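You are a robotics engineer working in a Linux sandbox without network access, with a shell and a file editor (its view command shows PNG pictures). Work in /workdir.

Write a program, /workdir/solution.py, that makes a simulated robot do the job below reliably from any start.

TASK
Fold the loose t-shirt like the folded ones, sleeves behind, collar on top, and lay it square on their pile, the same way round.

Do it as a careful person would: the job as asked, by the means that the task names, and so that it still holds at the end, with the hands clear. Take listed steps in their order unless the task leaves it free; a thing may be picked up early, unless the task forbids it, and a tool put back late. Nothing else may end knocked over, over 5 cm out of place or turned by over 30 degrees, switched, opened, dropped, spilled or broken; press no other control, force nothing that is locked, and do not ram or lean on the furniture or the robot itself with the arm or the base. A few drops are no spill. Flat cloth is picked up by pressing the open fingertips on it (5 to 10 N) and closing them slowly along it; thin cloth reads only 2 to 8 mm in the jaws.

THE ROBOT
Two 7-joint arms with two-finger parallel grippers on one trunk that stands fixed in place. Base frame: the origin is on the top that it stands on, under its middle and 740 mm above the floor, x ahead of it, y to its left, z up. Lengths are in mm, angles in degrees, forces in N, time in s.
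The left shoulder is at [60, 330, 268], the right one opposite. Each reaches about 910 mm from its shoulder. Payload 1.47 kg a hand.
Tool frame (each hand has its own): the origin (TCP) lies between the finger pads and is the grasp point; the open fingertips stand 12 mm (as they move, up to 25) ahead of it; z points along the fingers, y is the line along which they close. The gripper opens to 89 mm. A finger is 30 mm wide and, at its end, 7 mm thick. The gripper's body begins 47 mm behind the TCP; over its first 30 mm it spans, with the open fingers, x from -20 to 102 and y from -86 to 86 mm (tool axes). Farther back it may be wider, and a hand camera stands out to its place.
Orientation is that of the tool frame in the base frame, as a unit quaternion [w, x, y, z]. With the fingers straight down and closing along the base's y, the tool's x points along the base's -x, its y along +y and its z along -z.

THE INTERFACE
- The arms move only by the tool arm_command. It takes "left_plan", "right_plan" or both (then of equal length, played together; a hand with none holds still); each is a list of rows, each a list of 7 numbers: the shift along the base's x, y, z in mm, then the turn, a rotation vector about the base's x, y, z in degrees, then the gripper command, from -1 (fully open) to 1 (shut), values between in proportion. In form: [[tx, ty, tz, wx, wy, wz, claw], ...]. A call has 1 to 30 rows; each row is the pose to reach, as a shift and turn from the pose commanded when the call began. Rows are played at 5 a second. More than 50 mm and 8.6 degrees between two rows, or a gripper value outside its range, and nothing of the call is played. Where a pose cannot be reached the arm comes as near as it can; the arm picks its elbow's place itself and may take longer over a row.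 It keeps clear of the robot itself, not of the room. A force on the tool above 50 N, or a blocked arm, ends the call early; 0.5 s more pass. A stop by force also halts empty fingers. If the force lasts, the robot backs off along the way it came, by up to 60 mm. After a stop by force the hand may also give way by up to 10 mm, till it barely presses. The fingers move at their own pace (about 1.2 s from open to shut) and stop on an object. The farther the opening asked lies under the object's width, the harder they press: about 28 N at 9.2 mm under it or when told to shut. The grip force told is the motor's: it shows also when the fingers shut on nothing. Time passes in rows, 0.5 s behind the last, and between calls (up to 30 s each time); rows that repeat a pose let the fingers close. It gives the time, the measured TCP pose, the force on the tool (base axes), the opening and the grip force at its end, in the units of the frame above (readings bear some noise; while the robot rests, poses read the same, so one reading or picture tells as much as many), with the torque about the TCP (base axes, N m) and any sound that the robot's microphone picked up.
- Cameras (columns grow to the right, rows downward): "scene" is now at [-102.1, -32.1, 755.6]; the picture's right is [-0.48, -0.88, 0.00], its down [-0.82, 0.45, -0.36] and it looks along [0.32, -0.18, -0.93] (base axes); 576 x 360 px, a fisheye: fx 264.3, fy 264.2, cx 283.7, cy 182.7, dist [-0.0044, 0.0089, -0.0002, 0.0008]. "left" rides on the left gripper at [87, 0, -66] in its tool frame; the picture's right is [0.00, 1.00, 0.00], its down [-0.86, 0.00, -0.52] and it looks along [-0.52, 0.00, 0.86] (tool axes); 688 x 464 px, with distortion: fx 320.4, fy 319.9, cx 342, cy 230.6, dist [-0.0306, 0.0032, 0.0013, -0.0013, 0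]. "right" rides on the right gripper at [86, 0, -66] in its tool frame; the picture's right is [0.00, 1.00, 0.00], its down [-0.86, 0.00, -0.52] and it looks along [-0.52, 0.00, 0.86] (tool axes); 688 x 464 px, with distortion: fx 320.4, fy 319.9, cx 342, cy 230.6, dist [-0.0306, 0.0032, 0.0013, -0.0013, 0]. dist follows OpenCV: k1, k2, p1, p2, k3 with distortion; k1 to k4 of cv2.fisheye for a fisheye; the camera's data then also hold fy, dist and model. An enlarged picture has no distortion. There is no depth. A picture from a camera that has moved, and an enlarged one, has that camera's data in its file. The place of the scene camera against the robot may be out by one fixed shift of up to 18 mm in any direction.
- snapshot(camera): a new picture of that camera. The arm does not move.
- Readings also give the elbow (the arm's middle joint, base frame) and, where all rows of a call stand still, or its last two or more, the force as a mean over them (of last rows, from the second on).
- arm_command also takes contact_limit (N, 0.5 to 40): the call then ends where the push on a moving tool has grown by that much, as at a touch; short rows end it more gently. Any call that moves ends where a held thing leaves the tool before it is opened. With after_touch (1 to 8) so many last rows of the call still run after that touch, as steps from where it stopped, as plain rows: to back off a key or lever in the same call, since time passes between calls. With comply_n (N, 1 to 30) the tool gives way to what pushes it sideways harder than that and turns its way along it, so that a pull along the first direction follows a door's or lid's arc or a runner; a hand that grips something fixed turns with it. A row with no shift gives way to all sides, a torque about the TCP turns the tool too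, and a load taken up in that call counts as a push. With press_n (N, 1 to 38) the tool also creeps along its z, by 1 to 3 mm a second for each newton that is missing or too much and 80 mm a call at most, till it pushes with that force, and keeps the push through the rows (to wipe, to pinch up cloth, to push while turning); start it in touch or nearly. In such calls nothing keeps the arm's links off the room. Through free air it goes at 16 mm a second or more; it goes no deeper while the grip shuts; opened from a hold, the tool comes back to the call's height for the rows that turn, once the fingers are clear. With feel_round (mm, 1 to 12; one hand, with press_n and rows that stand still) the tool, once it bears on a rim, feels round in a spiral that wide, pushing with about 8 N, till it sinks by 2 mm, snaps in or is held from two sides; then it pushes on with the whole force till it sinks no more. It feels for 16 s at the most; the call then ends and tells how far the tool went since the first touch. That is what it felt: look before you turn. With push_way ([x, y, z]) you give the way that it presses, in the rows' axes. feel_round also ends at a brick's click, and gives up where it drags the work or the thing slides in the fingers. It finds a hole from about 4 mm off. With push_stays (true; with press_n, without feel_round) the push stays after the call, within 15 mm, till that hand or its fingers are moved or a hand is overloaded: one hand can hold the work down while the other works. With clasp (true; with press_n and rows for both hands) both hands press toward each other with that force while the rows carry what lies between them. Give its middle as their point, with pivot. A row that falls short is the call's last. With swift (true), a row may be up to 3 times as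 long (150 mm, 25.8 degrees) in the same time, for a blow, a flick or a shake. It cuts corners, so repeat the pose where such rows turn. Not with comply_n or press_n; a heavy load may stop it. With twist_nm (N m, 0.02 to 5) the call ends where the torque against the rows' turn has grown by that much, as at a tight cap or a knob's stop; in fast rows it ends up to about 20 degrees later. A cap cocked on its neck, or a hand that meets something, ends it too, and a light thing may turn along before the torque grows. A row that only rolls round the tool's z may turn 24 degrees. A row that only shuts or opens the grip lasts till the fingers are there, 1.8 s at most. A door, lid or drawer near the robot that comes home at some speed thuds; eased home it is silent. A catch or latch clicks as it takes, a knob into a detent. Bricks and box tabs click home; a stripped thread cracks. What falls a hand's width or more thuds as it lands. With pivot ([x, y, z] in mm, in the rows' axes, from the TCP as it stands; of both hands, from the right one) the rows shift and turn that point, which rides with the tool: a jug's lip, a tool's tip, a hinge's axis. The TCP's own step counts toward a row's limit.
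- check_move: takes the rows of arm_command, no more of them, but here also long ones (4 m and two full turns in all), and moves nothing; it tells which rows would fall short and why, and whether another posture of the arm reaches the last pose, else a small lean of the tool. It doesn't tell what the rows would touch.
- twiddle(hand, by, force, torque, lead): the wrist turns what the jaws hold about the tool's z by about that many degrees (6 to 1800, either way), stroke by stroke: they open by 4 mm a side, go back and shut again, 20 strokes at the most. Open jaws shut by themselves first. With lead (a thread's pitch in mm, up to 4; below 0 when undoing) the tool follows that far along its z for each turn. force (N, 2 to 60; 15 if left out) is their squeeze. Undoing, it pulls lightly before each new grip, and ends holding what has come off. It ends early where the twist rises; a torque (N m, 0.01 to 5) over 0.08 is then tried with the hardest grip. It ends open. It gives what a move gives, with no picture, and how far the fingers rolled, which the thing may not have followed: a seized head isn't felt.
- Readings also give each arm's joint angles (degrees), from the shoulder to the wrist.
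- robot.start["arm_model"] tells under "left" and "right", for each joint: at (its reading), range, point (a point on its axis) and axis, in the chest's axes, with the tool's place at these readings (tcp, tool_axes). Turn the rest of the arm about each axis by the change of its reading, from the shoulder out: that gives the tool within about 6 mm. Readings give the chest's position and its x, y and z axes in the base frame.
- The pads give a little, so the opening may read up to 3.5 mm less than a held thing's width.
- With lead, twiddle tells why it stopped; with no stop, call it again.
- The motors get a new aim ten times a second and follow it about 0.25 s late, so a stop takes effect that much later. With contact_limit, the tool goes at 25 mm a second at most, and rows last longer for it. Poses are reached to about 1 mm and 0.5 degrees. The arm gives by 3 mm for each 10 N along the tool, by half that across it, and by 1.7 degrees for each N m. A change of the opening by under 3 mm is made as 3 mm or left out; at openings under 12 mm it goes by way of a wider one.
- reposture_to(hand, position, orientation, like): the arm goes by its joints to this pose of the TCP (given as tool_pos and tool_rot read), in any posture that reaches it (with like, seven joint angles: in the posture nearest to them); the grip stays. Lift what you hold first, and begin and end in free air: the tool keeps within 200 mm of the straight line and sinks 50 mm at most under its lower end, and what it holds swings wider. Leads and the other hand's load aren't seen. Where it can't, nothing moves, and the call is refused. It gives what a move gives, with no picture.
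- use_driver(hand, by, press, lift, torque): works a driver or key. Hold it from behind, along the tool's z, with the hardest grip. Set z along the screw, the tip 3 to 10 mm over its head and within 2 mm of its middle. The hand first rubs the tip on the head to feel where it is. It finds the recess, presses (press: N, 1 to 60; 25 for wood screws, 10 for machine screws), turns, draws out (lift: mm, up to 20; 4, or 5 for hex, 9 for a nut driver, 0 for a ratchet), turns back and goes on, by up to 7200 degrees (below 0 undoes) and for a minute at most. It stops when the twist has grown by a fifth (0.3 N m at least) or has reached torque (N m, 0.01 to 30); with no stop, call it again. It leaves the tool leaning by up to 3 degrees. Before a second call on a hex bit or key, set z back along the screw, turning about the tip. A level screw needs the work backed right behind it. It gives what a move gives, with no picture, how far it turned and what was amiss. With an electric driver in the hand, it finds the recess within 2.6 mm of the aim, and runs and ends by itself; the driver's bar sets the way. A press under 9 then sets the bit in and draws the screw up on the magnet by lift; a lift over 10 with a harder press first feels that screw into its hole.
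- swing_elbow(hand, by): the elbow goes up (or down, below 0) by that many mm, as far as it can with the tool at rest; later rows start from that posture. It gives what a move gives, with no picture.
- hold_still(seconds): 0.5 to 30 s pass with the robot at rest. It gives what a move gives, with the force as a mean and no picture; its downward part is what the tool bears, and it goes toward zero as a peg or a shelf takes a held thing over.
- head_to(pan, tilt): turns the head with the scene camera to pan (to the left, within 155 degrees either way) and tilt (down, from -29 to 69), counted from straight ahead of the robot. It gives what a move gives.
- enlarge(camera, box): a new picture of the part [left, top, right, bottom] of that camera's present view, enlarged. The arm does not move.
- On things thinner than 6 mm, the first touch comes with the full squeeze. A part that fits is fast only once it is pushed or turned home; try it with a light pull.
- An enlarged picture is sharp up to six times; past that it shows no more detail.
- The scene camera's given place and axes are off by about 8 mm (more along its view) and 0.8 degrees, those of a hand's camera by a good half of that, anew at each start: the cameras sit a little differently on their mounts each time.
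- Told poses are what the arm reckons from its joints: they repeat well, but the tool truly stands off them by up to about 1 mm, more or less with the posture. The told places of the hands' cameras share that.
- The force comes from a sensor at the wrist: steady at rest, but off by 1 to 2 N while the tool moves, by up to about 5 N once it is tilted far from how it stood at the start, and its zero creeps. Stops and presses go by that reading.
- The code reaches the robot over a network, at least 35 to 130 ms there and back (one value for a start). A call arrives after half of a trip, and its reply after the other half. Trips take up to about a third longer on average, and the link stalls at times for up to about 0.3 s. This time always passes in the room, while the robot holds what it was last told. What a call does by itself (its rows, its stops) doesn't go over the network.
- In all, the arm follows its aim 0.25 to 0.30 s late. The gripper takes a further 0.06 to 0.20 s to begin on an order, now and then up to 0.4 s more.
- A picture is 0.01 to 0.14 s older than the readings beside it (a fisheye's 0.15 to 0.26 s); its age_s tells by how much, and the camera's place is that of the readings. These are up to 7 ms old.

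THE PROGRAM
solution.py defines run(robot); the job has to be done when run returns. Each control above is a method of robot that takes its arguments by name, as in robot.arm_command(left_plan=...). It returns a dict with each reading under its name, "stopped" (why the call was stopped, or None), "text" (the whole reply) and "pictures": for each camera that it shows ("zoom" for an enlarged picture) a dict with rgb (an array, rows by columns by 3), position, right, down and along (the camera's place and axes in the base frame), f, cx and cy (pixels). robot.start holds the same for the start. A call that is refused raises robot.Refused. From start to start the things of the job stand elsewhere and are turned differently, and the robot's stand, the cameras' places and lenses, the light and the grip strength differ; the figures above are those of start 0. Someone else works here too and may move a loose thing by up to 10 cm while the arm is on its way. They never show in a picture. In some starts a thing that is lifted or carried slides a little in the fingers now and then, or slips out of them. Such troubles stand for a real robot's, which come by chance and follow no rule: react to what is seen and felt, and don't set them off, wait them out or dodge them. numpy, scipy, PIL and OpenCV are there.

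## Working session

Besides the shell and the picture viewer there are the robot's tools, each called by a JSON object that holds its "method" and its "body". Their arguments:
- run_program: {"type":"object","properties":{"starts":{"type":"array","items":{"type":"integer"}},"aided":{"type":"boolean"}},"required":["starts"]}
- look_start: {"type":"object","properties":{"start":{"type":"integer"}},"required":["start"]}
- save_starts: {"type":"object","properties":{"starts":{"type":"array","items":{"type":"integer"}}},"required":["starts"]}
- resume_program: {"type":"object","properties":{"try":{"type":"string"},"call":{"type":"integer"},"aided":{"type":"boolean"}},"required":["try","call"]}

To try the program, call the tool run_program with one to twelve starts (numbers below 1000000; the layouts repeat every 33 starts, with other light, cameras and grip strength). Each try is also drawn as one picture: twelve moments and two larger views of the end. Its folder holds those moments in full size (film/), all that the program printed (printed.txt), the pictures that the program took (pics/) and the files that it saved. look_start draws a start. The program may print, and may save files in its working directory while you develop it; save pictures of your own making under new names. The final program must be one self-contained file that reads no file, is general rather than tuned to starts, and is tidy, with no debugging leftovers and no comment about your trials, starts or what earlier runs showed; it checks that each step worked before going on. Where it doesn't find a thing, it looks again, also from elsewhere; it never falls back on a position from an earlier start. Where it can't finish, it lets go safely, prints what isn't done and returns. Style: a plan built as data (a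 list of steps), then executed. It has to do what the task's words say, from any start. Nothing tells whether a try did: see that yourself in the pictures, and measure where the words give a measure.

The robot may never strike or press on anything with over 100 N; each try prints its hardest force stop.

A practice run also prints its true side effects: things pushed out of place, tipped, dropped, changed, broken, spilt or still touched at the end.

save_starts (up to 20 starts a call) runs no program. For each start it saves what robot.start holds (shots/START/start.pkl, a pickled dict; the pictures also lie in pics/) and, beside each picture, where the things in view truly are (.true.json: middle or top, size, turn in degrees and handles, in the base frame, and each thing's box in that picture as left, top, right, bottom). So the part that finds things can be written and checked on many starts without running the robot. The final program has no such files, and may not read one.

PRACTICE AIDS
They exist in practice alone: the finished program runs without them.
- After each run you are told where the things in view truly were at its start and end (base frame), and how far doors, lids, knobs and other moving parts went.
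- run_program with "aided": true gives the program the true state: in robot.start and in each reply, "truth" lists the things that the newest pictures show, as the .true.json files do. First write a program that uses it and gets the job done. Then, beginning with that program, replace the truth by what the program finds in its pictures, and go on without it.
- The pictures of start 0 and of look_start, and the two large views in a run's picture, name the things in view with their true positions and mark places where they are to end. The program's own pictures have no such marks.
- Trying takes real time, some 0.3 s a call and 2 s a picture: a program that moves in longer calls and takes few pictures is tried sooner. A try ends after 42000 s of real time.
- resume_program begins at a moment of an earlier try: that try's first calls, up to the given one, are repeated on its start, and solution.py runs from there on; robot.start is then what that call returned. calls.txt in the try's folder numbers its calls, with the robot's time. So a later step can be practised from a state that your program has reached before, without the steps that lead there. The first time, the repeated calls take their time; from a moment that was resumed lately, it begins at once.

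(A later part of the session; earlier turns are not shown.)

```bash
cd /workdir; ls dev runs | head -100; wc -l dev/*.py solution.py
```

```text
dev:
base0.py
base1.py
exp6.py
geo.py
iktest.py
mont.py
mont0.py
mont1.py
nth.sh
pre1.py
pre2.py
tops.py
which.py

runs:
003_start5
004_start0
005_start0
005_start1
005_start12
005_start14
005_start15
005_start22
005_start24
005_start28
005_start3
005_start30
005_start4
005_start5
006_start11
006_start5
007_start1
007_start16
007_start19
007_start22
007_start30
007_start4
008_start0
008_start1
008_start12
008_start13
008_start15
008_start16
008_start19
008_start20
008_start24
008_start30
008_start4
008_start9
009_start19
   33 dev/base0.py
   93 dev/base1.py
   69 dev/exp6.py
   33 dev/geo.py
   32 dev/iktest.py
   14 dev/mont.py
   14 dev/mont0.py
   22 dev/mont1.py
   17 dev/pre1.py
   15 dev/pre2.py
   12 dev/tops.py
    6 dev/which.py
  197 solution.py
  557 total
```

```bash
cd /workdir; cat dev/base1.py dev/pre1.py dev/pre2.py dev/exp6.py
```

```text
import time, pickle
import numpy as np, cv2
from scipy.spatial.transform import Rotation as Rot
HANDS=('left','right'); SIDE={'left':1,'right':-1}; OTHER={'left':'right','right':'left'}
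LOG=open('log.txt','w')
def log(*a): print(*a,file=LOG,flush=True)
def ori(c,lean=(0,0)):
    """fingers down, camera toward azimuth c; lean: horizontal vector (deg) toward which the fingertips point"""
    return Rot.from_rotvec([lean[1],-lean[0],0],degrees=True)*Rot.from_euler('z',c+180,degrees=True)*Rot.from_euler('y',180,degrees=True)
def quat(r):
    q=r.as_quat(); return [float(q[3]),float(q[0]),float(q[1]),float(q[2])]
def claw(gap): return float(np.clip(1-2*gap/89.,-1,1))
def tee(o):
    for t in o.get('truth',[]):
        if 'neck' in t: return t
def wrap(a): return (a+180)%360-180
def azim(v): return float(np.degrees(np.arctan2(v[1],v[0])))
def unit(v): v=np.asarray(v,float); return v/np.linalg.norm(v)
def dirv(a): return np.array([np.cos(np.radians(a)),np.sin(np.radians(a))])
def base(h): return np.array([60.,330.*SIDE[h]])
class R:
    """pose = [x,y,z,c,leanx,leany,gap]"""
    def __init__(s,robot):
        s.r=robot; s.last=robot.start; s.n=0; s.cmd={}; s.stale={h:1 for h in HANDS}
        s.g={h:(s.last[h+'_finger_gap']) if s.last[h+'_finger_force']<10 else 0. for h in HANDS}
    def pos(s,h): return np.array(s.last[h+'_tool_pos'],float)
    def rot(s,h):
        q=s.last[h+'_tool_rot']; return Rot.from_quat([q[1],q[2],q[3],q[0]])
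    def pose(s,h):
        r=s.rot(h); z=r.apply([0,0,1]); a=np.degrees(np.arccos(np.clip(-z[2],-1,1))); l=z[:2]/max(np.linalg.norm(z[:2]),1e-9)*a
        x=(Rot.from_rotvec([l[1],-l[0],0],degrees=True).inv()*r).apply([1,0,0]); p=s.pos(h); az=azim(p[:2]-base(h))
        return np.array([*p,az+wrap(azim(x)-az),*l,s.g[h]])
    def call(s,name,**k):
        t=time.time(); o=getattr(s.r,name)(**k); s.n+=1
        if 'left_tool_pos' in o: s.last=o
        L=s.last
        if name not in('snapshot','enlarge'):
            log(f"#{s.n} {name[:9]} r{time.time()-t:.0f} t={L['time']}",*[f"{h[0]}:{np.round(s.pose(h)[:4],1).tolist()} F{L[h+'_force']} g{L[h+'_finger_gap']} e{np.round(L[h+'_elbow']).astype(int).tolist()}".replace(', ',',') for h in HANDS],(o.get('stopped') or '')[:110])
        return o
    def go(s,step=45.,turn=8.,**k):
        T={h:k.pop(h) for h in HANDS if h in k}
        W={}
        for h,ws in T.items():
            if s.stale[h] or np.linalg.norm(s.cmd[h][:3]-s.pos(h))>8: s.cmd[h]=s.pose(h); s.stale[h]=max(0,s.stale[h]-1)
            W[h]=[s.cmd[h]]
            for w in ws:
                q=W[h][-1].copy()
                if isinstance(w,dict):
                    for kk,v in w.items():
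                        if kk=='p': q[:len(v)]=v
                        elif kk=='d': q[:len(v)]+=v
                        elif kk=='lean': q[4:6]=v
                        elif kk in('z','c','g'): q[{'z':2,'c':3,'g':6}[kk]]=v
                else: q[:len(w)]=w
                W[h].append(q)
        rows={h:[] for h in T}; h0=list(T)[0]
        for i in range(len(T[h0])):
            w=T[h0][i]; st=w.get('step',step) if isinstance(w,dict) else step
            n=w.get('n',1) if isinstance(w,dict) else 1
            for h in T:
                a,b=W[h][i],W[h][i+1]; n=max(n,np.linalg.norm(b[:3]-a[:3])/st,np.linalg.norm(b[3:6]-a[3:6])/turn)
            n=int(np.ceil(n))
            for h in T: rows[h]+=[W[h][i]+(W[h][i+1]-W[h][i])*j/n for j in range(1,n+1)]
        N=len(rows[h0])
        for i0 in range(0,N,30):
            P={}
            for h in T:
                p0=s.cmd[h][:3]; r0=ori(s.cmd[h][3],s.cmd[h][4:6]).inv()
                P[h+'_plan']=[[*map(float,q[:3]-p0),*map(float,(ori(q[3],q[4:6])*r0).as_rotvec(degrees=True)),claw(q[6])] for q in rows[h][i0:i0+30]]
                s.cmd[h]=rows[h][i0:i0+30][-1]; s.g[h]=s.cmd[h][6]
            o=s.call('arm_command',**P,**k)
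            if o['stopped'] or 'press_n' in k:
                for h in T: s.stale[h]=2
            if o['stopped']: break
        return o
    def shot(s,name,cam='scene',box=None):
        o=s.call('enlarge',camera=cam,box=box) if box else s.call('snapshot',camera=cam)
        t=tee(o); log(f'#{s.n} shot',name,cam,t and (np.array(t['own_corners']).astype(int).tolist(),t['neck'],t['lies_open'],t['top_z']))
        return o

def ext(g): return float(np.interp(g,[0,20,40,60,75,89],[24.7,25.7,24.4,21.3,17.5,12.5]))
def home(r):
    r.call('head_to',pan=0,tilt=64)
    for h,s in SIDE.items():
        r.call('reposture_to',hand=h,position=[400,s*260,330],orientation=quat(ori(0)),like=[80,-35,-50,128,-27,80,0]); r.stale[h]=1
def pickc(h,p,along,pref=None):
    az=azim(np.array(p[:2])-base(h)) if pref is None else pref
    return az+(along-az+90)%180-90
def pinch(r,G,g0=45,z0=0.3,n=5,above=70):
    """G: hand -> (p, c)"""
    r.go(**{h:[dict(p=[*p[:2],above+z0],c=c,lean=(0,0),g=g0),dict(z=ext(g0)+z0+8,step=25),dict(z=ext(g0)+z0,n=2),dict(n=1)] for h,(p,c) in G.items()})
    r.go(**{h:[dict(g=g,z=ext(g)+z0+.1*(i%2)) for i,g in enumerate(np.linspace(g0,0,n+1)[1:])]+[dict(n=1)] for h in G})
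BOX=[140,70,430,260]
def sleeves(r):
    home(r)
    t=tee(r.shot('heap',box=BOX))
    c=np.array(t['centre'][:2]); tip=max(np.array(t['corners'])[:,:2],key=lambda p:-np.linalg.norm(p-t['own_corners'][3][:2]))
    u=unit(tip-c); p=tip-u*20
    h='right'; oh=OTHER[h]; s=SIDE[h]
    pinch(r,{h:(p,pickc(h,p,azim(u),pref=100))},above=110,n=3)
    r.go(**{h:[dict(d=[30,0,150]),dict(p=[330,-s*120,480],c=0)],oh:[dict(p=[400,-s*430,300]),dict(p=[400,-s*450,300],c=-s*90,lean=(0,s*50))]})
    r.shot('hang',oh)
    r.go(**{h:[dict(p=[330,-s*170,430]),dict(p=[330,s*260,60])]},step=45)
    t=tee(r.shot('laid',box=BOX))
    q=np.array(t['own_corners'][2][:2]); u=unit(q-r.pos(h)[:2]); q=q-u*15
    pinch(r,{oh:(q,pickc(oh,q,azim(u),pref=s*60))},n=3)
    d=np.linalg.norm(r.pos(h)-r.pos(oh)); log('d',d); y=d/2+5
    r.go(**{k:[dict(p=[330,SIDE[k]*y,380],c=-SIDE[k]*90)] for k in HANDS})
    r.go(**{k:[dict(p=[230,SIDE[k]*y,350]),dict(p=[400,SIDE[k]*y,190]),dict(p=[410,SIDE[k]*y,50]),dict(g=40,n=3),dict(z=80),dict(z=200)] for k in HANDS},step=40)
    return tee(r.shot('half',box=BOX)),c
def frame(t):
    A,B=sorted([np.array(p[:2]) for p in t['own_corners'][:2]],key=lambda p:-p[1]); u=unit(A-B); v=np.array([u[1],-u[0]])
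    o=(A+B)/2
    return (lambda a,b:o+u*a+v*b),u,v
def arc(a,b,hgt,zend,n=8,z0=27):
    return [dict(p=[*(a+(b-a)*(1-np.cos(np.pi*s))/2),z0+(zend-z0)*s+hgt*np.sin(np.pi*s)]) for s in np.arange(1,n+1)/n]
def away(r,**k):
    r.go(**{h:[dict(p=[400,SIDE[h]*260,300],lean=(0,0),c=0)] for h in HANDS})
NEAR=[200,105,370,250]
def sidefold(r,S,u,v,s,F=86):
    h='left' if s>0 else 'right'; oh=OTHER[h]
    a={h:(s*170,335),oh:(s*140,35)}
    pinch(r,{h:(S(*a[h]),azim(v)),oh:(S(*a[oh]),azim(v))},n=3)
    r.go(**{k:arc(S(*a[k]),S(2*s*F-a[k][0]+s*8,a[k][1]),(abs(a[k][0])-F)*.85,38)+[dict(g=35,n=3),dict(d=[0,0,60])] for k in HANDS})
    away(r)
WIG=[0]
def pinch(r,G,g0=45,z0=0.3,n=5,above=70,press=None,lean=None):
    L=lambda h:(lean or {}).get(h,(0,0))
    r.go(**{h:[dict(p=[*p[:2],above+z0],c=c,lean=L(h),g=g0),dict(z=ext(g0)+z0+8,step=25),dict(z=ext(g0)+z0,n=2)] for h,(p,c) in G.items()})
    if press:
        r.go(**{h:[dict(n=3),dict(g=g0*.5),dict(g=0)] for h in G},press_n=press)
    elif WIG[0]: r.go(**{h:[dict(g=g,z=ext(g)+z0,d=dirv(c)*1.2*(-1)**i) for i,g in enumerate([g0*.8,g0*.6,g0*.4,g0*.2,0,0])] for h,(p,c) in G.items()})
    else: r.go(**{h:[dict(g=0)] for h in G})
def hemlay(r,t,direct,F):
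    S,u,v=frame(t); w=np.linalg.norm(np.subtract(*t['own_corners'][:2]))/2
    pinch(r,{h:(S(SIDE[h]*(w-13),13),azim(v)+SIDE[h]*45) for h in HANDS})
    y=140
    r.go(**{k:[dict(p=[350,SIDE[k]*y,450],c=SIDE[k]*45)] for k in HANDS})
    r.shot('hem',box=[140,20,430,220])
    def P(*L): return {k:[dict(p=[x,SIDE[k]*y,z],lean=(l,0),step=st) for x,z,l,st in L] for k in HANDS}
    r.go(**P((560,420,0,48),(560,200,0,48),(450,80,0,45),(130,40,-25,40)))
    if direct:
        r.go(**{k:[dict(p=[130,SIDE[k]*yy,z],lean=(-20,-SIDE[k]*l),step=20) for yy,z,l in ((125,62,5),(100,72,12),(75,65,18),(2*F-140+3,42,22))] for k in HANDS})
    r.go(**{k:[dict(g=30,n=2,d=[0,0,2]),dict(d=[0,SIDE[k]*10,50]),dict(p=[400,SIDE[k]*260,300],lean=(0,0))] for k in HANDS})
    return tee(r.shot('flat',box=NEAR))
def fold(r,moves,hgt,zend,n=8,**k):
    pinch(r,{h:(a,c) for h,(a,b,c) in moves.items()},**k)
    r.go(**{h:arc(a,b,hgt*np.linalg.norm(a-b)/2,zend,n=n,z0=r.pos(h)[2])+[dict(g=30,n=2,d=[0,0,2]),dict(d=[0,0,60])] for h,(a,b,c) in moves.items()})
def run(robot):
    r=R(robot); st=which(robot)
    SM,HM,CM,WIG[0]={19:(0,0,0,0),52:(0,0,1,1),85:(0,1,0,0),4:(0,2,0,1),37:(1,0,0,0),70:(1,1,0,1),1:(1,2,1,0),67:(2,0,2,1),30:(2,1,0,0),63:(1,0,1,1),24:(0,0,0,1),57:(2,2,0,0)}[st]
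    log('variant',st,SM,HM,CM,WIG)
    t,c=sleeves(r); F=97
    t=hemlay(r,t,SM==1,F)
    o=np.mean(t['own_corners'][:2],0)[:2]; v=unit(np.array(t['neck'][:2])-o); u=np.array([-v[1],v[0]]); S=lambda a,b:o+u*a+v*b; c0=azim(v)
    def M(s,a,b): return (S(s*a,b),S(s*(2*F-a+8),b),c0)
    if SM==0:
        for h,s in SIDE.items():
            fold(r,{h:M(s,170,335),OTHER[h]:M(s,140,35)},.85,38); away(r)
    else:
        if SM==2:
            for h,s in SIDE.items():
                fold(r,{h:M(s,175,325)},.85,38); r.go(**{h:[dict(p=[400,s*260,250])]})
            r.shot('sl',box=NEAR)
            for h,s in SIDE.items():
                fold(r,{OTHER[h]:M(s,140,50)},.85,38); r.go(**{OTHER[h]:[dict(p=[400,-s*260,250])]})
        else:
            for h,s in SIDE.items():
                fold(r,{h:M(s,175,315)},.85,38); r.go(**{h:[dict(p=[400,s*260,250])]})
    t=tee(r.shot('strip',box=NEAR))
    o=np.mean(t['own_corners'][:2],0)[:2]; v=unit(np.array(t['neck'][:2])-o); u=np.array([-v[1],v[0]]); c0=azim(v)
    lean={h:(0,-12*s) for h,s in SIDE.items()}
    if HM==0:
        pinch(r,{h:(S(s*66,378),c0+s*90) for h,s in SIDE.items()},lean=lean,z0=4.5)
        def W(s): return [dict(p=[*S(s*66,458),50],step=25)]+arc(S(s*66,458),S(s*66,80+20),130,48,n=12,z0=50)+[dict(g=30,n=2,d=[0,0,2]),dict(d=[0,0,60])]
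        r.go(**{h:W(s) for h,s in SIDE.items()}); fe,oe=80+205,80
    elif HM==1:
        fold(r,{'right':(S(0,25),S(0,365),c0+90)},.75,45,n=12,z0=1.5); fe,oe=190,395
    else:
        fold(r,{h:(S(s*66,25),S(s*66,365),c0+s*80) for h,s in SIDE.items()},.75,48,n=12,lean=lean,z0=4.5); fe,oe=190,395
    away(r); t=tee(r.shot('packet',box=NEAR)); log(t)
    b=(np.array(t['corners'])[:,:2]-o)@v; b.sort(); log('b',b)
    fe=b[2:].mean() if HM==0 else b[:2].mean()
    h='right'
    if CM==0: p=S(0,fe+np.sign(oe-fe)*16); c=c0+90; dr=np.array([1,0]); Lh=205
    if CM==1: p=S(0,oe+np.sign(fe-oe)*22); c=c0+90; dr=np.array([-1,0]); Lh=185
    if CM==2: p=S(-78,(fe+oe)/2); c=c0; dr=np.array([0,-1]); Lh=175
    pinch(r,{h:(p,c)},g0=60,z0=10,press=7)
    e=np.array([300,0])+dr*100; a=e-dr*(Lh+40)
    r.go(**{h:[dict(p=[*S(0,(fe+oe)/2),Lh+40],step=25),dict(p=[*(a-dr*20),Lh+65],step=25)],'left':[dict(n=1),dict(p=[300,330,230],c=60,lean=(0,-35))]})
    r.shot('hang',box=NEAR); r.shot('hang','left')
    r.go(**{h:[dict(p=[*a,Lh+30]),dict(p=[*(a+dr*70),Lh-5],lean=-dr*15),dict(p=[*e,42],lean=-dr*35),dict(g=35,n=2,d=[0,0,2]),dict(d=[*(dr*35),50])]},step=20)
    away(r); t=tee(r.shot('end',box=NEAR)); log(t)
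    r.go(left=[dict(p=[330,200,130],c=60,lean=(0,-25))]); r.shot('side','left')
```

{"method": "run_program", "body": {"starts": [19,52,85,4,37,70,1,67,30,63,24,57], "aided": true}}

```text
start 19: the program ran to its end; ended at 127 s after 46 calls; force stops 0; side effects: none; picture: runs/011_start19/film.png
truly, at the start (base frame, mm): embroidered red t-shirt middle [249.0, 126.0, 26.0], its own corners (two of the hem, then the upper outer ends) [[236.0, 139.0, 1.0], [243.0, 73.0, 1.0], [248.0, 31.0, 5.0], [219.0, 220.0, 1.0]], the middle of its top edge [202.0, 21.0, 1.0], 24% lying open; folded red t-shirt middle [252.0, 482.0, 31.0], turned 85.0 degrees; folded red t-shirt middle [254.0, 484.0, 10.0], turned 82.0 degrees
truly, at the end (base frame, mm): embroidered red t-shirt middle [317.0, -10.0, 17.0], its own corners (two of the hem, then the upper outer ends) [[243.0, -20.0, 6.0], [246.0, 33.0, 14.0], [259.0, 51.0, 32.0], [290.0, -71.0, 6.0]], the middle of its top edge [224.0, -37.0, 2.0], 27% lying open; folded red t-shirt middle [252.0, 482.0, 31.0], turned 85.0 degrees; folded red t-shirt middle [254.0, 484.0, 10.0], turned 82.0 degrees

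start 52: the program ran to its end; ended at 123 s after 46 calls; force stops 0; side effects: none; picture: runs/011_start52/film.png
truly, at the start (base frame, mm): embroidered red t-shirt middle [249.0, 126.0, 26.0], its own corners (two of the hem, then the upper outer ends) [[236.0, 139.0, 1.0], [243.0, 73.0, 1.0], [248.0, 31.0, 5.0], [219.0, 220.0, 1.0]], the middle of its top edge [202.0, 21.0, 1.0], 24% lying open; folded red t-shirt middle [252.0, 482.0, 31.0], turned 85.0 degrees; folded red t-shirt middle [254.0, 484.0, 10.0], turned 82.0 degrees
truly, at the end (base frame, mm): embroidered red t-shirt middle [274.0, -5.0, 22.0], its own corners (two of the hem, then the upper outer ends) [[280.0, -78.0, 2.0], [218.0, 43.0, 22.0], [265.0, 58.0, 16.0], [216.0, -51.0, 15.0]], the middle of its top edge [223.0, -7.0, 2.0], 24% lying open; folded red t-shirt middle [252.0, 482.0, 31.0], turned 85.0 degrees; folded red t-shirt middle [254.0, 484.0, 10.0], turned 82.0 degrees

start 85: the program ran to its end; ended at 130 s after 46 calls; force stops 0; side effects: none; picture: runs/011_start85/film.png
truly, at the start (base frame, mm): embroidered red t-shirt middle [249.0, 126.0, 26.0], its own corners (two of the hem, then the upper outer ends) [[236.0, 139.0, 1.0], [243.0, 73.0, 1.0], [248.0, 31.0, 5.0], [219.0, 220.0, 1.0]], the middle of its top edge [202.0, 21.0, 1.0], 24% lying open; folded red t-shirt middle [252.0, 482.0, 31.0], turned 85.0 degrees; folded red t-shirt middle [254.0, 484.0, 10.0], turned 82.0 degrees
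truly, at the end (base frame, mm): embroidered red t-shirt middle [302.0, 8.0, 20.0], its own corners (two of the hem, then the upper outer ends) [[245.0, 6.0, 5.0], [220.0, 36.0, 5.0], [292.0, 32.0, 18.0], [194.0, -78.0, 1.0]], the middle of its top edge [218.0, 21.0, 6.0], 24% lying open; folded red t-shirt middle [252.0, 482.0, 31.0], turned 85.0 degrees; folded red t-shirt middle [254.0, 484.0, 10.0], turned 82.0 degrees

start 4: the program ran to its end; ended at 120 s after 46 calls; force stops 0; side effects: none; picture: runs/011_start4/film.png
truly, at the start (base frame, mm): embroidered red t-shirt middle [310.0, 123.0, 26.0], its own corners (two of the hem, then the upper outer ends) [[296.0, 136.0, 1.0], [304.0, 69.0, 1.0], [310.0, 28.0, 5.0], [279.0, 217.0, 1.0]], the middle of its top edge [264.0, 17.0, 1.0], 24% lying open; folded red t-shirt middle [279.0, 409.0, 31.0], turned 85.0 degrees; folded red t-shirt middle [281.0, 410.0, 10.0], turned 82.0 degrees
truly, at the end (base frame, mm): embroidered red t-shirt middle [311.0, -1.0, 18.0], its own corners (two of the hem, then the upper outer ends) [[207.0, -65.0, 6.0], [213.0, 55.0, 8.0], [307.0, 7.0, 6.0], [204.0, -83.0, 8.0]], the middle of its top edge [238.0, -14.0, 11.0], 26% lying open; folded red t-shirt middle [279.0, 409.0, 31.0], turned 85.0 degrees; folded red t-shirt middle [281.0, 410.0, 10.0], turned 82.0 degrees

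start 37: the program ran to its end; ended at 130 s after 47 calls; force stops 0; side effects: pressed on wallx- with the arm or base; picture: runs/011_start37/film.png
truly, at the start (base frame, mm): embroidered red t-shirt middle [310.0, 123.0, 26.0], its own corners (two of the hem, then the upper outer ends) [[296.0, 136.0, 1.0], [304.0, 69.0, 1.0], [310.0, 28.0, 5.0], [279.0, 217.0, 1.0]], the middle of its top edge [264.0, 17.0, 1.0], 24% lying open; folded red t-shirt middle [279.0, 409.0, 31.0], turned 85.0 degrees; folded red t-shirt middle [281.0, 410.0, 10.0], turned 82.0 degrees
truly, at the end (base frame, mm): embroidered red t-shirt middle [322.0, -1.0, 19.0], its own corners (two of the hem, then the upper outer ends) [[209.0, -90.0, 3.0], [236.0, 83.0, 2.0], [313.0, 8.0, 13.0], [293.0, -51.0, 5.0]], the middle of its top edge [228.0, 10.0, 10.0], 24% lying open; folded red t-shirt middle [279.0, 409.0, 31.0], turned 85.0 degrees; folded red t-shirt middle [281.0, 410.0, 10.0], turned 82.0 degrees

start 70: the program ran to its end; ended at 119 s after 47 calls; force stops 0; side effects: none; picture: runs/011_start70/film.png
truly, at the start (base frame, mm): embroidered red t-shirt middle [310.0, 123.0, 26.0], its own corners (two of the hem, then the upper outer ends) [[296.0, 136.0, 1.0], [304.0, 69.0, 1.0], [310.0, 28.0, 5.0], [279.0, 217.0, 1.0]], the middle of its top edge [264.0, 17.0, 1.0], 24% lying open; folded red t-shirt middle [279.0, 409.0, 31.0], turned 85.0 degrees; folded red t-shirt middle [281.0, 410.0, 10.0], turned 82.0 degrees
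truly, at the end (base frame, mm): embroidered red t-shirt middle [331.0, -5.0, 17.0], its own corners (two of the hem, then the upper outer ends) [[220.0, -99.0, 4.0], [205.0, 101.0, 2.0], [321.0, 24.0, 15.0], [336.0, -31.0, 9.0]], the middle of its top edge [247.0, -2.0, 17.0], 32% lying open; folded red t-shirt middle [279.0, 409.0, 31.0], turned 85.0 degrees; folded red t-shirt middle [281.0, 410.0, 10.0], turned 82.0 degrees

start 1: the program ran to its end; ended at 118 s after 47 calls; force stops 0; side effects: none; picture: runs/011_start1/film.png
truly, at the start (base frame, mm): embroidered red t-shirt middle [230.0, 82.0, 26.0], its own corners (two of the hem, then the upper outer ends) [[214.0, 92.0, 1.0], [236.0, 29.0, 1.0], [251.0, -10.0, 5.0], [179.0, 167.0, 1.0]], the middle of its top edge [209.0, -31.0, 1.0], 23% lying open; folded red t-shirt middle [321.0, 390.0, 31.0], turned 80.0 degrees; folded red t-shirt middle [323.0, 390.0, 10.0], turned 77.0 degrees
truly, at the end (base frame, mm): embroidered red t-shirt middle [217.0, 52.0, 9.0], its own corners (two of the hem, then the upper outer ends) [[93.0, -151.0, 14.0], [87.0, 139.0, 10.0], [186.0, 197.0, 1.0], [435.0, -37.0, 13.0]], the middle of its top edge [284.0, 162.0, 2.0], 62% lying open; folded red t-shirt middle [321.0, 390.0, 31.0], turned 80.0 degrees; folded red t-shirt middle [323.0, 390.0, 10.0], turned 77.0 degrees

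start 67: the program ran to its end; ended at 140 s after 55 calls; force stops 0; side effects: none; picture: runs/011_start67/film.png
truly, at the start (base frame, mm): embroidered red t-shirt middle [230.0, 82.0, 26.0], its own corners (two of the hem, then the upper outer ends) [[214.0, 92.0, 1.0], [236.0, 29.0, 1.0], [251.0, -10.0, 5.0], [179.0, 167.0, 1.0]], the middle of its top edge [209.0, -31.0, 1.0], 23% lying open; folded red t-shirt middle [321.0, 390.0, 31.0], turned 80.0 degrees; folded red t-shirt middle [323.0, 390.0, 10.0], turned 77.0 degrees
truly, at the end (base frame, mm): embroidered red t-shirt middle [307.0, -2.0, 16.0], its own corners (two of the hem, then the upper outer ends) [[223.0, -85.0, 16.0], [244.0, 52.0, 1.0], [304.0, 67.0, 6.0], [297.0, -36.0, 8.0]], the middle of its top edge [206.0, -5.0, 4.0], 31% lying open; folded red t-shirt middle [321.0, 390.0, 31.0], turned 80.0 degrees; folded red t-shirt middle [323.0, 390.0, 10.0], turned 77.0 degrees

start 30: the program ran to its end; ended at 130 s after 55 calls; force stops 0; side effects: none; picture: runs/011_start30/film.png
truly, at the start (base frame, mm): embroidered red t-shirt middle [338.0, 103.0, 26.0], its own corners (two of the hem, then the upper outer ends) [[320.0, 106.0, 1.0], [362.0, 55.0, 1.0], [390.0, 23.0, 5.0], [262.0, 165.0, 1.0]], the middle of its top edge [357.0, -11.0, 1.0], 24% lying open; folded red t-shirt middle [281.0, 512.0, 31.0], turned 124.0 degrees; folded red t-shirt middle [286.0, 514.0, 10.0], turned 121.0 degrees
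truly, at the end (base frame, mm): embroidered red t-shirt middle [320.0, -10.0, 9.0], its own corners (two of the hem, then the upper outer ends) [[113.0, -133.0, 8.0], [126.0, 35.0, 13.0], [449.0, -3.0, 17.0], [450.0, -25.0, 25.0]], the middle of its top edge [509.0, -10.0, 2.0], 53% lying open; folded red t-shirt middle [281.0, 512.0, 31.0], turned 124.0 degrees; folded red t-shirt middle [286.0, 514.0, 10.0], turned 121.0 degrees

start 63: the program ran to its end; ended at 117 s after 47 calls; force stops 0; side effects: none; picture: runs/011_start63/film.png
truly, at the start (base frame, mm): embroidered red t-shirt middle [338.0, 103.0, 26.0], its own corners (two of the hem, then the upper outer ends) [[320.0, 106.0, 1.0], [362.0, 55.0, 1.0], [390.0, 23.0, 5.0], [262.0, 165.0, 1.0]], the middle of its top edge [357.0, -11.0, 1.0], 24% lying open; folded red t-shirt middle [281.0, 512.0, 31.0], turned 124.0 degrees; folded red t-shirt middle [286.0, 514.0, 10.0], turned 121.0 degrees
truly, at the end (base frame, mm): embroidered red t-shirt middle [362.0, -1.0, 23.0], its own corners (two of the hem, then the upper outer ends) [[288.0, 6.0, 9.0], [368.0, 31.0, 11.0], [358.0, 39.0, 12.0], [403.0, -49.0, 11.0]], the middle of its top edge [265.0, -4.0, 23.0], 24% lying open; folded red t-shirt middle [281.0, 512.0, 31.0], turned 124.0 degrees; folded red t-shirt middle [286.0, 514.0, 10.0], turned 121.0 degrees

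start 24: the program ran to its end; ended at 116 s after 46 calls; force stops 1, the hardest at 54 N; side effects: none; picture: runs/011_start24/film.png
truly, at the start (base frame, mm): embroidered red t-shirt middle [303.0, 35.0, 26.0], its own corners (two of the hem, then the upper outer ends) [[286.0, 44.0, 1.0], [312.0, -18.0, 1.0], [329.0, -56.0, 5.0], [248.0, 117.0, 1.0]], the middle of its top edge [288.0, -79.0, 1.0], 24% lying open; folded red t-shirt middle [300.0, 341.0, 31.0], turned 68.0 degrees; folded red t-shirt middle [302.0, 333.0, 10.0], turned 65.0 degrees
truly, at the end (base frame, mm): embroidered red t-shirt middle [190.0, 22.0, 16.0], its own corners (two of the hem, then the upper outer ends) [[109.0, -119.0, 2.0], [286.0, -6.0, 11.0], [179.0, 175.0, 12.0], [279.0, -113.0, 10.0]], the middle of its top edge [242.0, 123.0, 2.0], 37% lying open; folded red t-shirt middle [288.0, 340.0, 31.0], turned 68.0 degrees; folded red t-shirt middle [291.0, 332.0, 10.0], turned 66.0 degrees

start 57: the program ran to its end; ended at 128 s after 55 calls; force stops 0; side effects: none; picture: runs/011_start57/film.png
truly, at the start (base frame, mm): embroidered red t-shirt middle [303.0, 35.0, 26.0], its own corners (two of the hem, then the upper outer ends) [[286.0, 44.0, 1.0], [312.0, -18.0, 1.0], [329.0, -56.0, 5.0], [248.0, 117.0, 1.0]], the middle of its top edge [288.0, -79.0, 1.0], 24% lying open; folded red t-shirt middle [300.0, 341.0, 31.0], turned 68.0 degrees; folded red t-shirt middle [302.0, 333.0, 10.0], turned 65.0 degrees
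truly, at the end (base frame, mm): embroidered red t-shirt middle [317.0, -14.0, 9.0], its own corners (two of the hem, then the upper outer ends) [[116.0, -159.0, 2.0], [121.0, 131.0, 11.0], [451.0, 6.0, 17.0], [444.0, -44.0, 16.0]], the middle of its top edge [506.0, -14.0, 2.0], 57% lying open; folded red t-shirt middle [300.0, 341.0, 31.0], turned 68.0 degrees; folded red t-shirt middle [302.0, 333.0, 10.0], turned 65.0 degrees
```

```bash
cd /workdir; cat dev/nth.sh dev/mont.py dev/tops.py dev/geo.py; ls runs/011_start19/pics runs/011_start67/pics | grep png
```

```text
#!/bin/bash
# nth.sh run "starts" "indices" : the n-th program pictures (1-based, after the start's three)
for s in $2; do for i in $3; do ls /workdir/runs/$1_start$s/pics/*.png | sed -n "$((i+3))p"; done; done
#!/usr/bin/env python3
"""mont.py out cols width files..."""
import sys,cv2,numpy as np,re
out,cols,w=sys.argv[1],int(sys.argv[2]),int(sys.argv[3])
ims=[]
for f in sys.argv[4:]:
    im=cv2.imread(f)
    if im is None: continue
    im=cv2.resize(im,(w,int(im.shape[0]*w/im.shape[1])),interpolation=cv2.INTER_AREA)
    m=re.search(r'start(\d+)',f); lab=(m.group(1)+' ' if m else '')+f.split('/')[-1][:-4]
    cv2.putText(im,lab,(4,16),0,0.5,(0,0,0),3);cv2.putText(im,lab,(4,16),0,0.5,(0,255,255),1); ims.append(im)
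H=max(i.shape[0] for i in ims); ims=[np.pad(i,((0,H-i.shape[0]),(0,0),(0,0))) for i in ims]
while len(ims)%cols: ims.append(ims[0]*0)
cv2.imwrite('/workdir/view/'+out+'.png',np.vstack([np.hstack(ims[i:i+cols]) for i in range(0,len(ims),cols)]))
#!/usr/bin/env python3
"""tops.py out cols x0,x1,y0,y1,res,z files"""
import sys,re; from geo import *
out,cols=sys.argv[1],int(sys.argv[2]); x0,x1,y0,y1,res,z=map(float,sys.argv[3].split(','))
ims=[]
for f in sys.argv[4:]:
    im=top(load(f),x0,x1,y0,y1,res,z); im=np.clip(im*(190/np.percentile(im,80)),0,255).astype(np.uint8)
    im=grid(im,x1,y1,res)[...,::-1].copy()
    m=re.search(r'start(\d+)',f); lab=(m.group(1)+' ' if m else '')+f.split('/')[-1][:-4]
    cv2.putText(im,lab,(34,16),0,0.5,(0,0,0),3);cv2.putText(im,lab,(34,16),0,0.5,(0,255,255),1); ims.append(im)
while len(ims)%cols: ims.append(ims[0]*0)
cv2.imwrite('/workdir/view/'+out+'.png',np.vstack([np.hstack(ims[i:i+cols]) for i in range(0,len(ims),cols)]))
import cv2,numpy as np
def project(p,P):
    P=np.asarray(P,float); d=P-np.asarray(p['position'])
    x=d@np.asarray(p['right']); y=d@np.asarray(p['down']); z=d@np.asarray(p['along'])
    k=p.get('dist'); m=p.get('model')
    if m=='fisheye':
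        r=np.hypot(x,y)+1e-9; t=np.arctan2(r,z); td=t*(1+k[0]*t**2+k[1]*t**4+k[2]*t**6+k[3]*t**8)
        a,b=td*x/r,td*y/r
    else:
        z=np.where(z>1,z,np.nan); a,b=x/z,y/z
        if k is not None:
            r2=a*a+b*b; s=1+k[0]*r2+k[1]*r2**2+k[4]*r2**3
            a,b=a*s+2*k[2]*a*b+k[3]*(r2+2*a*a),b*s+k[2]*(r2+2*b*b)+2*k[3]*a*b
    return np.stack([p['f']*a+p['cx'],p.get('fy',p['f'])*b+p['cy']],-1)
def top(p,x0,x1,y0,y1,res=2.,z=0.):
    xs=np.arange(x1,x0,-res); ys=np.arange(y1,y0,-res)
    X,Y=np.meshgrid(xs,ys,indexing='ij')
    uv=np.nan_to_num(project(p,np.stack([X,Y,X*0+z],-1)),nan=-9).astype(np.float32)
    return cv2.remap(p['rgb'],uv[...,0],uv[...,1],cv2.INTER_CUBIC)
import json
def load(f):
    p=json.load(open(f[:-4]+'.json')); p['rgb']=cv2.imread(f)[...,::-1].copy()
    for k in ('position','right','down','along'): p[k]=np.array(p[k])
    return p
def grid(im,x1,y1,res,step=50):
    im=im.copy(); H,W=im.shape[:2]; o=im.copy()
    for x in range(-1000,1000,step):
        r=int((x1-x)/res); cv2.line(o,(0,r),(W,r),(0,255,255),1)
    for y in range(-1000,1000,step):
        c=int((y1-y)/res); cv2.line(o,(c,0),(c,H),(0,255,255),1)
    im=cv2.addWeighted(im,.8,o,.2,0)
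    for x in range(-1000,1000,100): cv2.putText(im,str(x),(0,int((x1-x)/res)),0,.4,(0,0,255),1); cv2.putText(im,str(x),(int((y1-x)/res),H-4),0,.4,(0,0,255),1)
    return im
000_left.png
000_right.png
000_scene.png
005_zoom.png
011_left.png
013_zoom.png
021_zoom.png
027_zoom.png
031_zoom.png
045_zoom.png
052_zoom.png
058_zoom.png
059_left.png
063_zoom.png
065_left.png
000_left.png
000_right.png
000_scene.png
005_zoom.png
011_left.png
013_zoom.png
020_zoom.png
025_zoom.png
029_zoom.png
042_zoom.png
055_zoom.png
062_zoom.png
067_zoom.png
068_left.png
072_zoom.png
074_left.png
```

```bash
cd /workdir/dev; F=""; for s in 19 52 85 4 37 70; do F="$F $(bash nth.sh 011 $s '6 7 8 11')"; done; python3 tops.py e6a 4 50,560,-260,260,1.3,10 $F; F=""; for s in 1 63 24; do F="$F $(bash nth.sh 011 $s '6 7 8 11')"; done;  for s in 67 30 57; do F="$F $(bash nth.sh 011 $s '6 8 9 12')"; done; python3 tops.py e6b 4 50,560,-260,260,1.3,10 $F; python3 -c "
import cv2
for n in 'ab':
    im=cv2.imread(f'/workdir/view/e6{n}.png'); print(im.shape); cv2.imwrite(f'/workdir/view/e6{n}.png',cv2.resize(im,None,fx=.75,fy=.75,interpolation=cv2.INTER_AREA))"
```

```text
(2358, 1600, 3)
(2358, 1600, 3)
```

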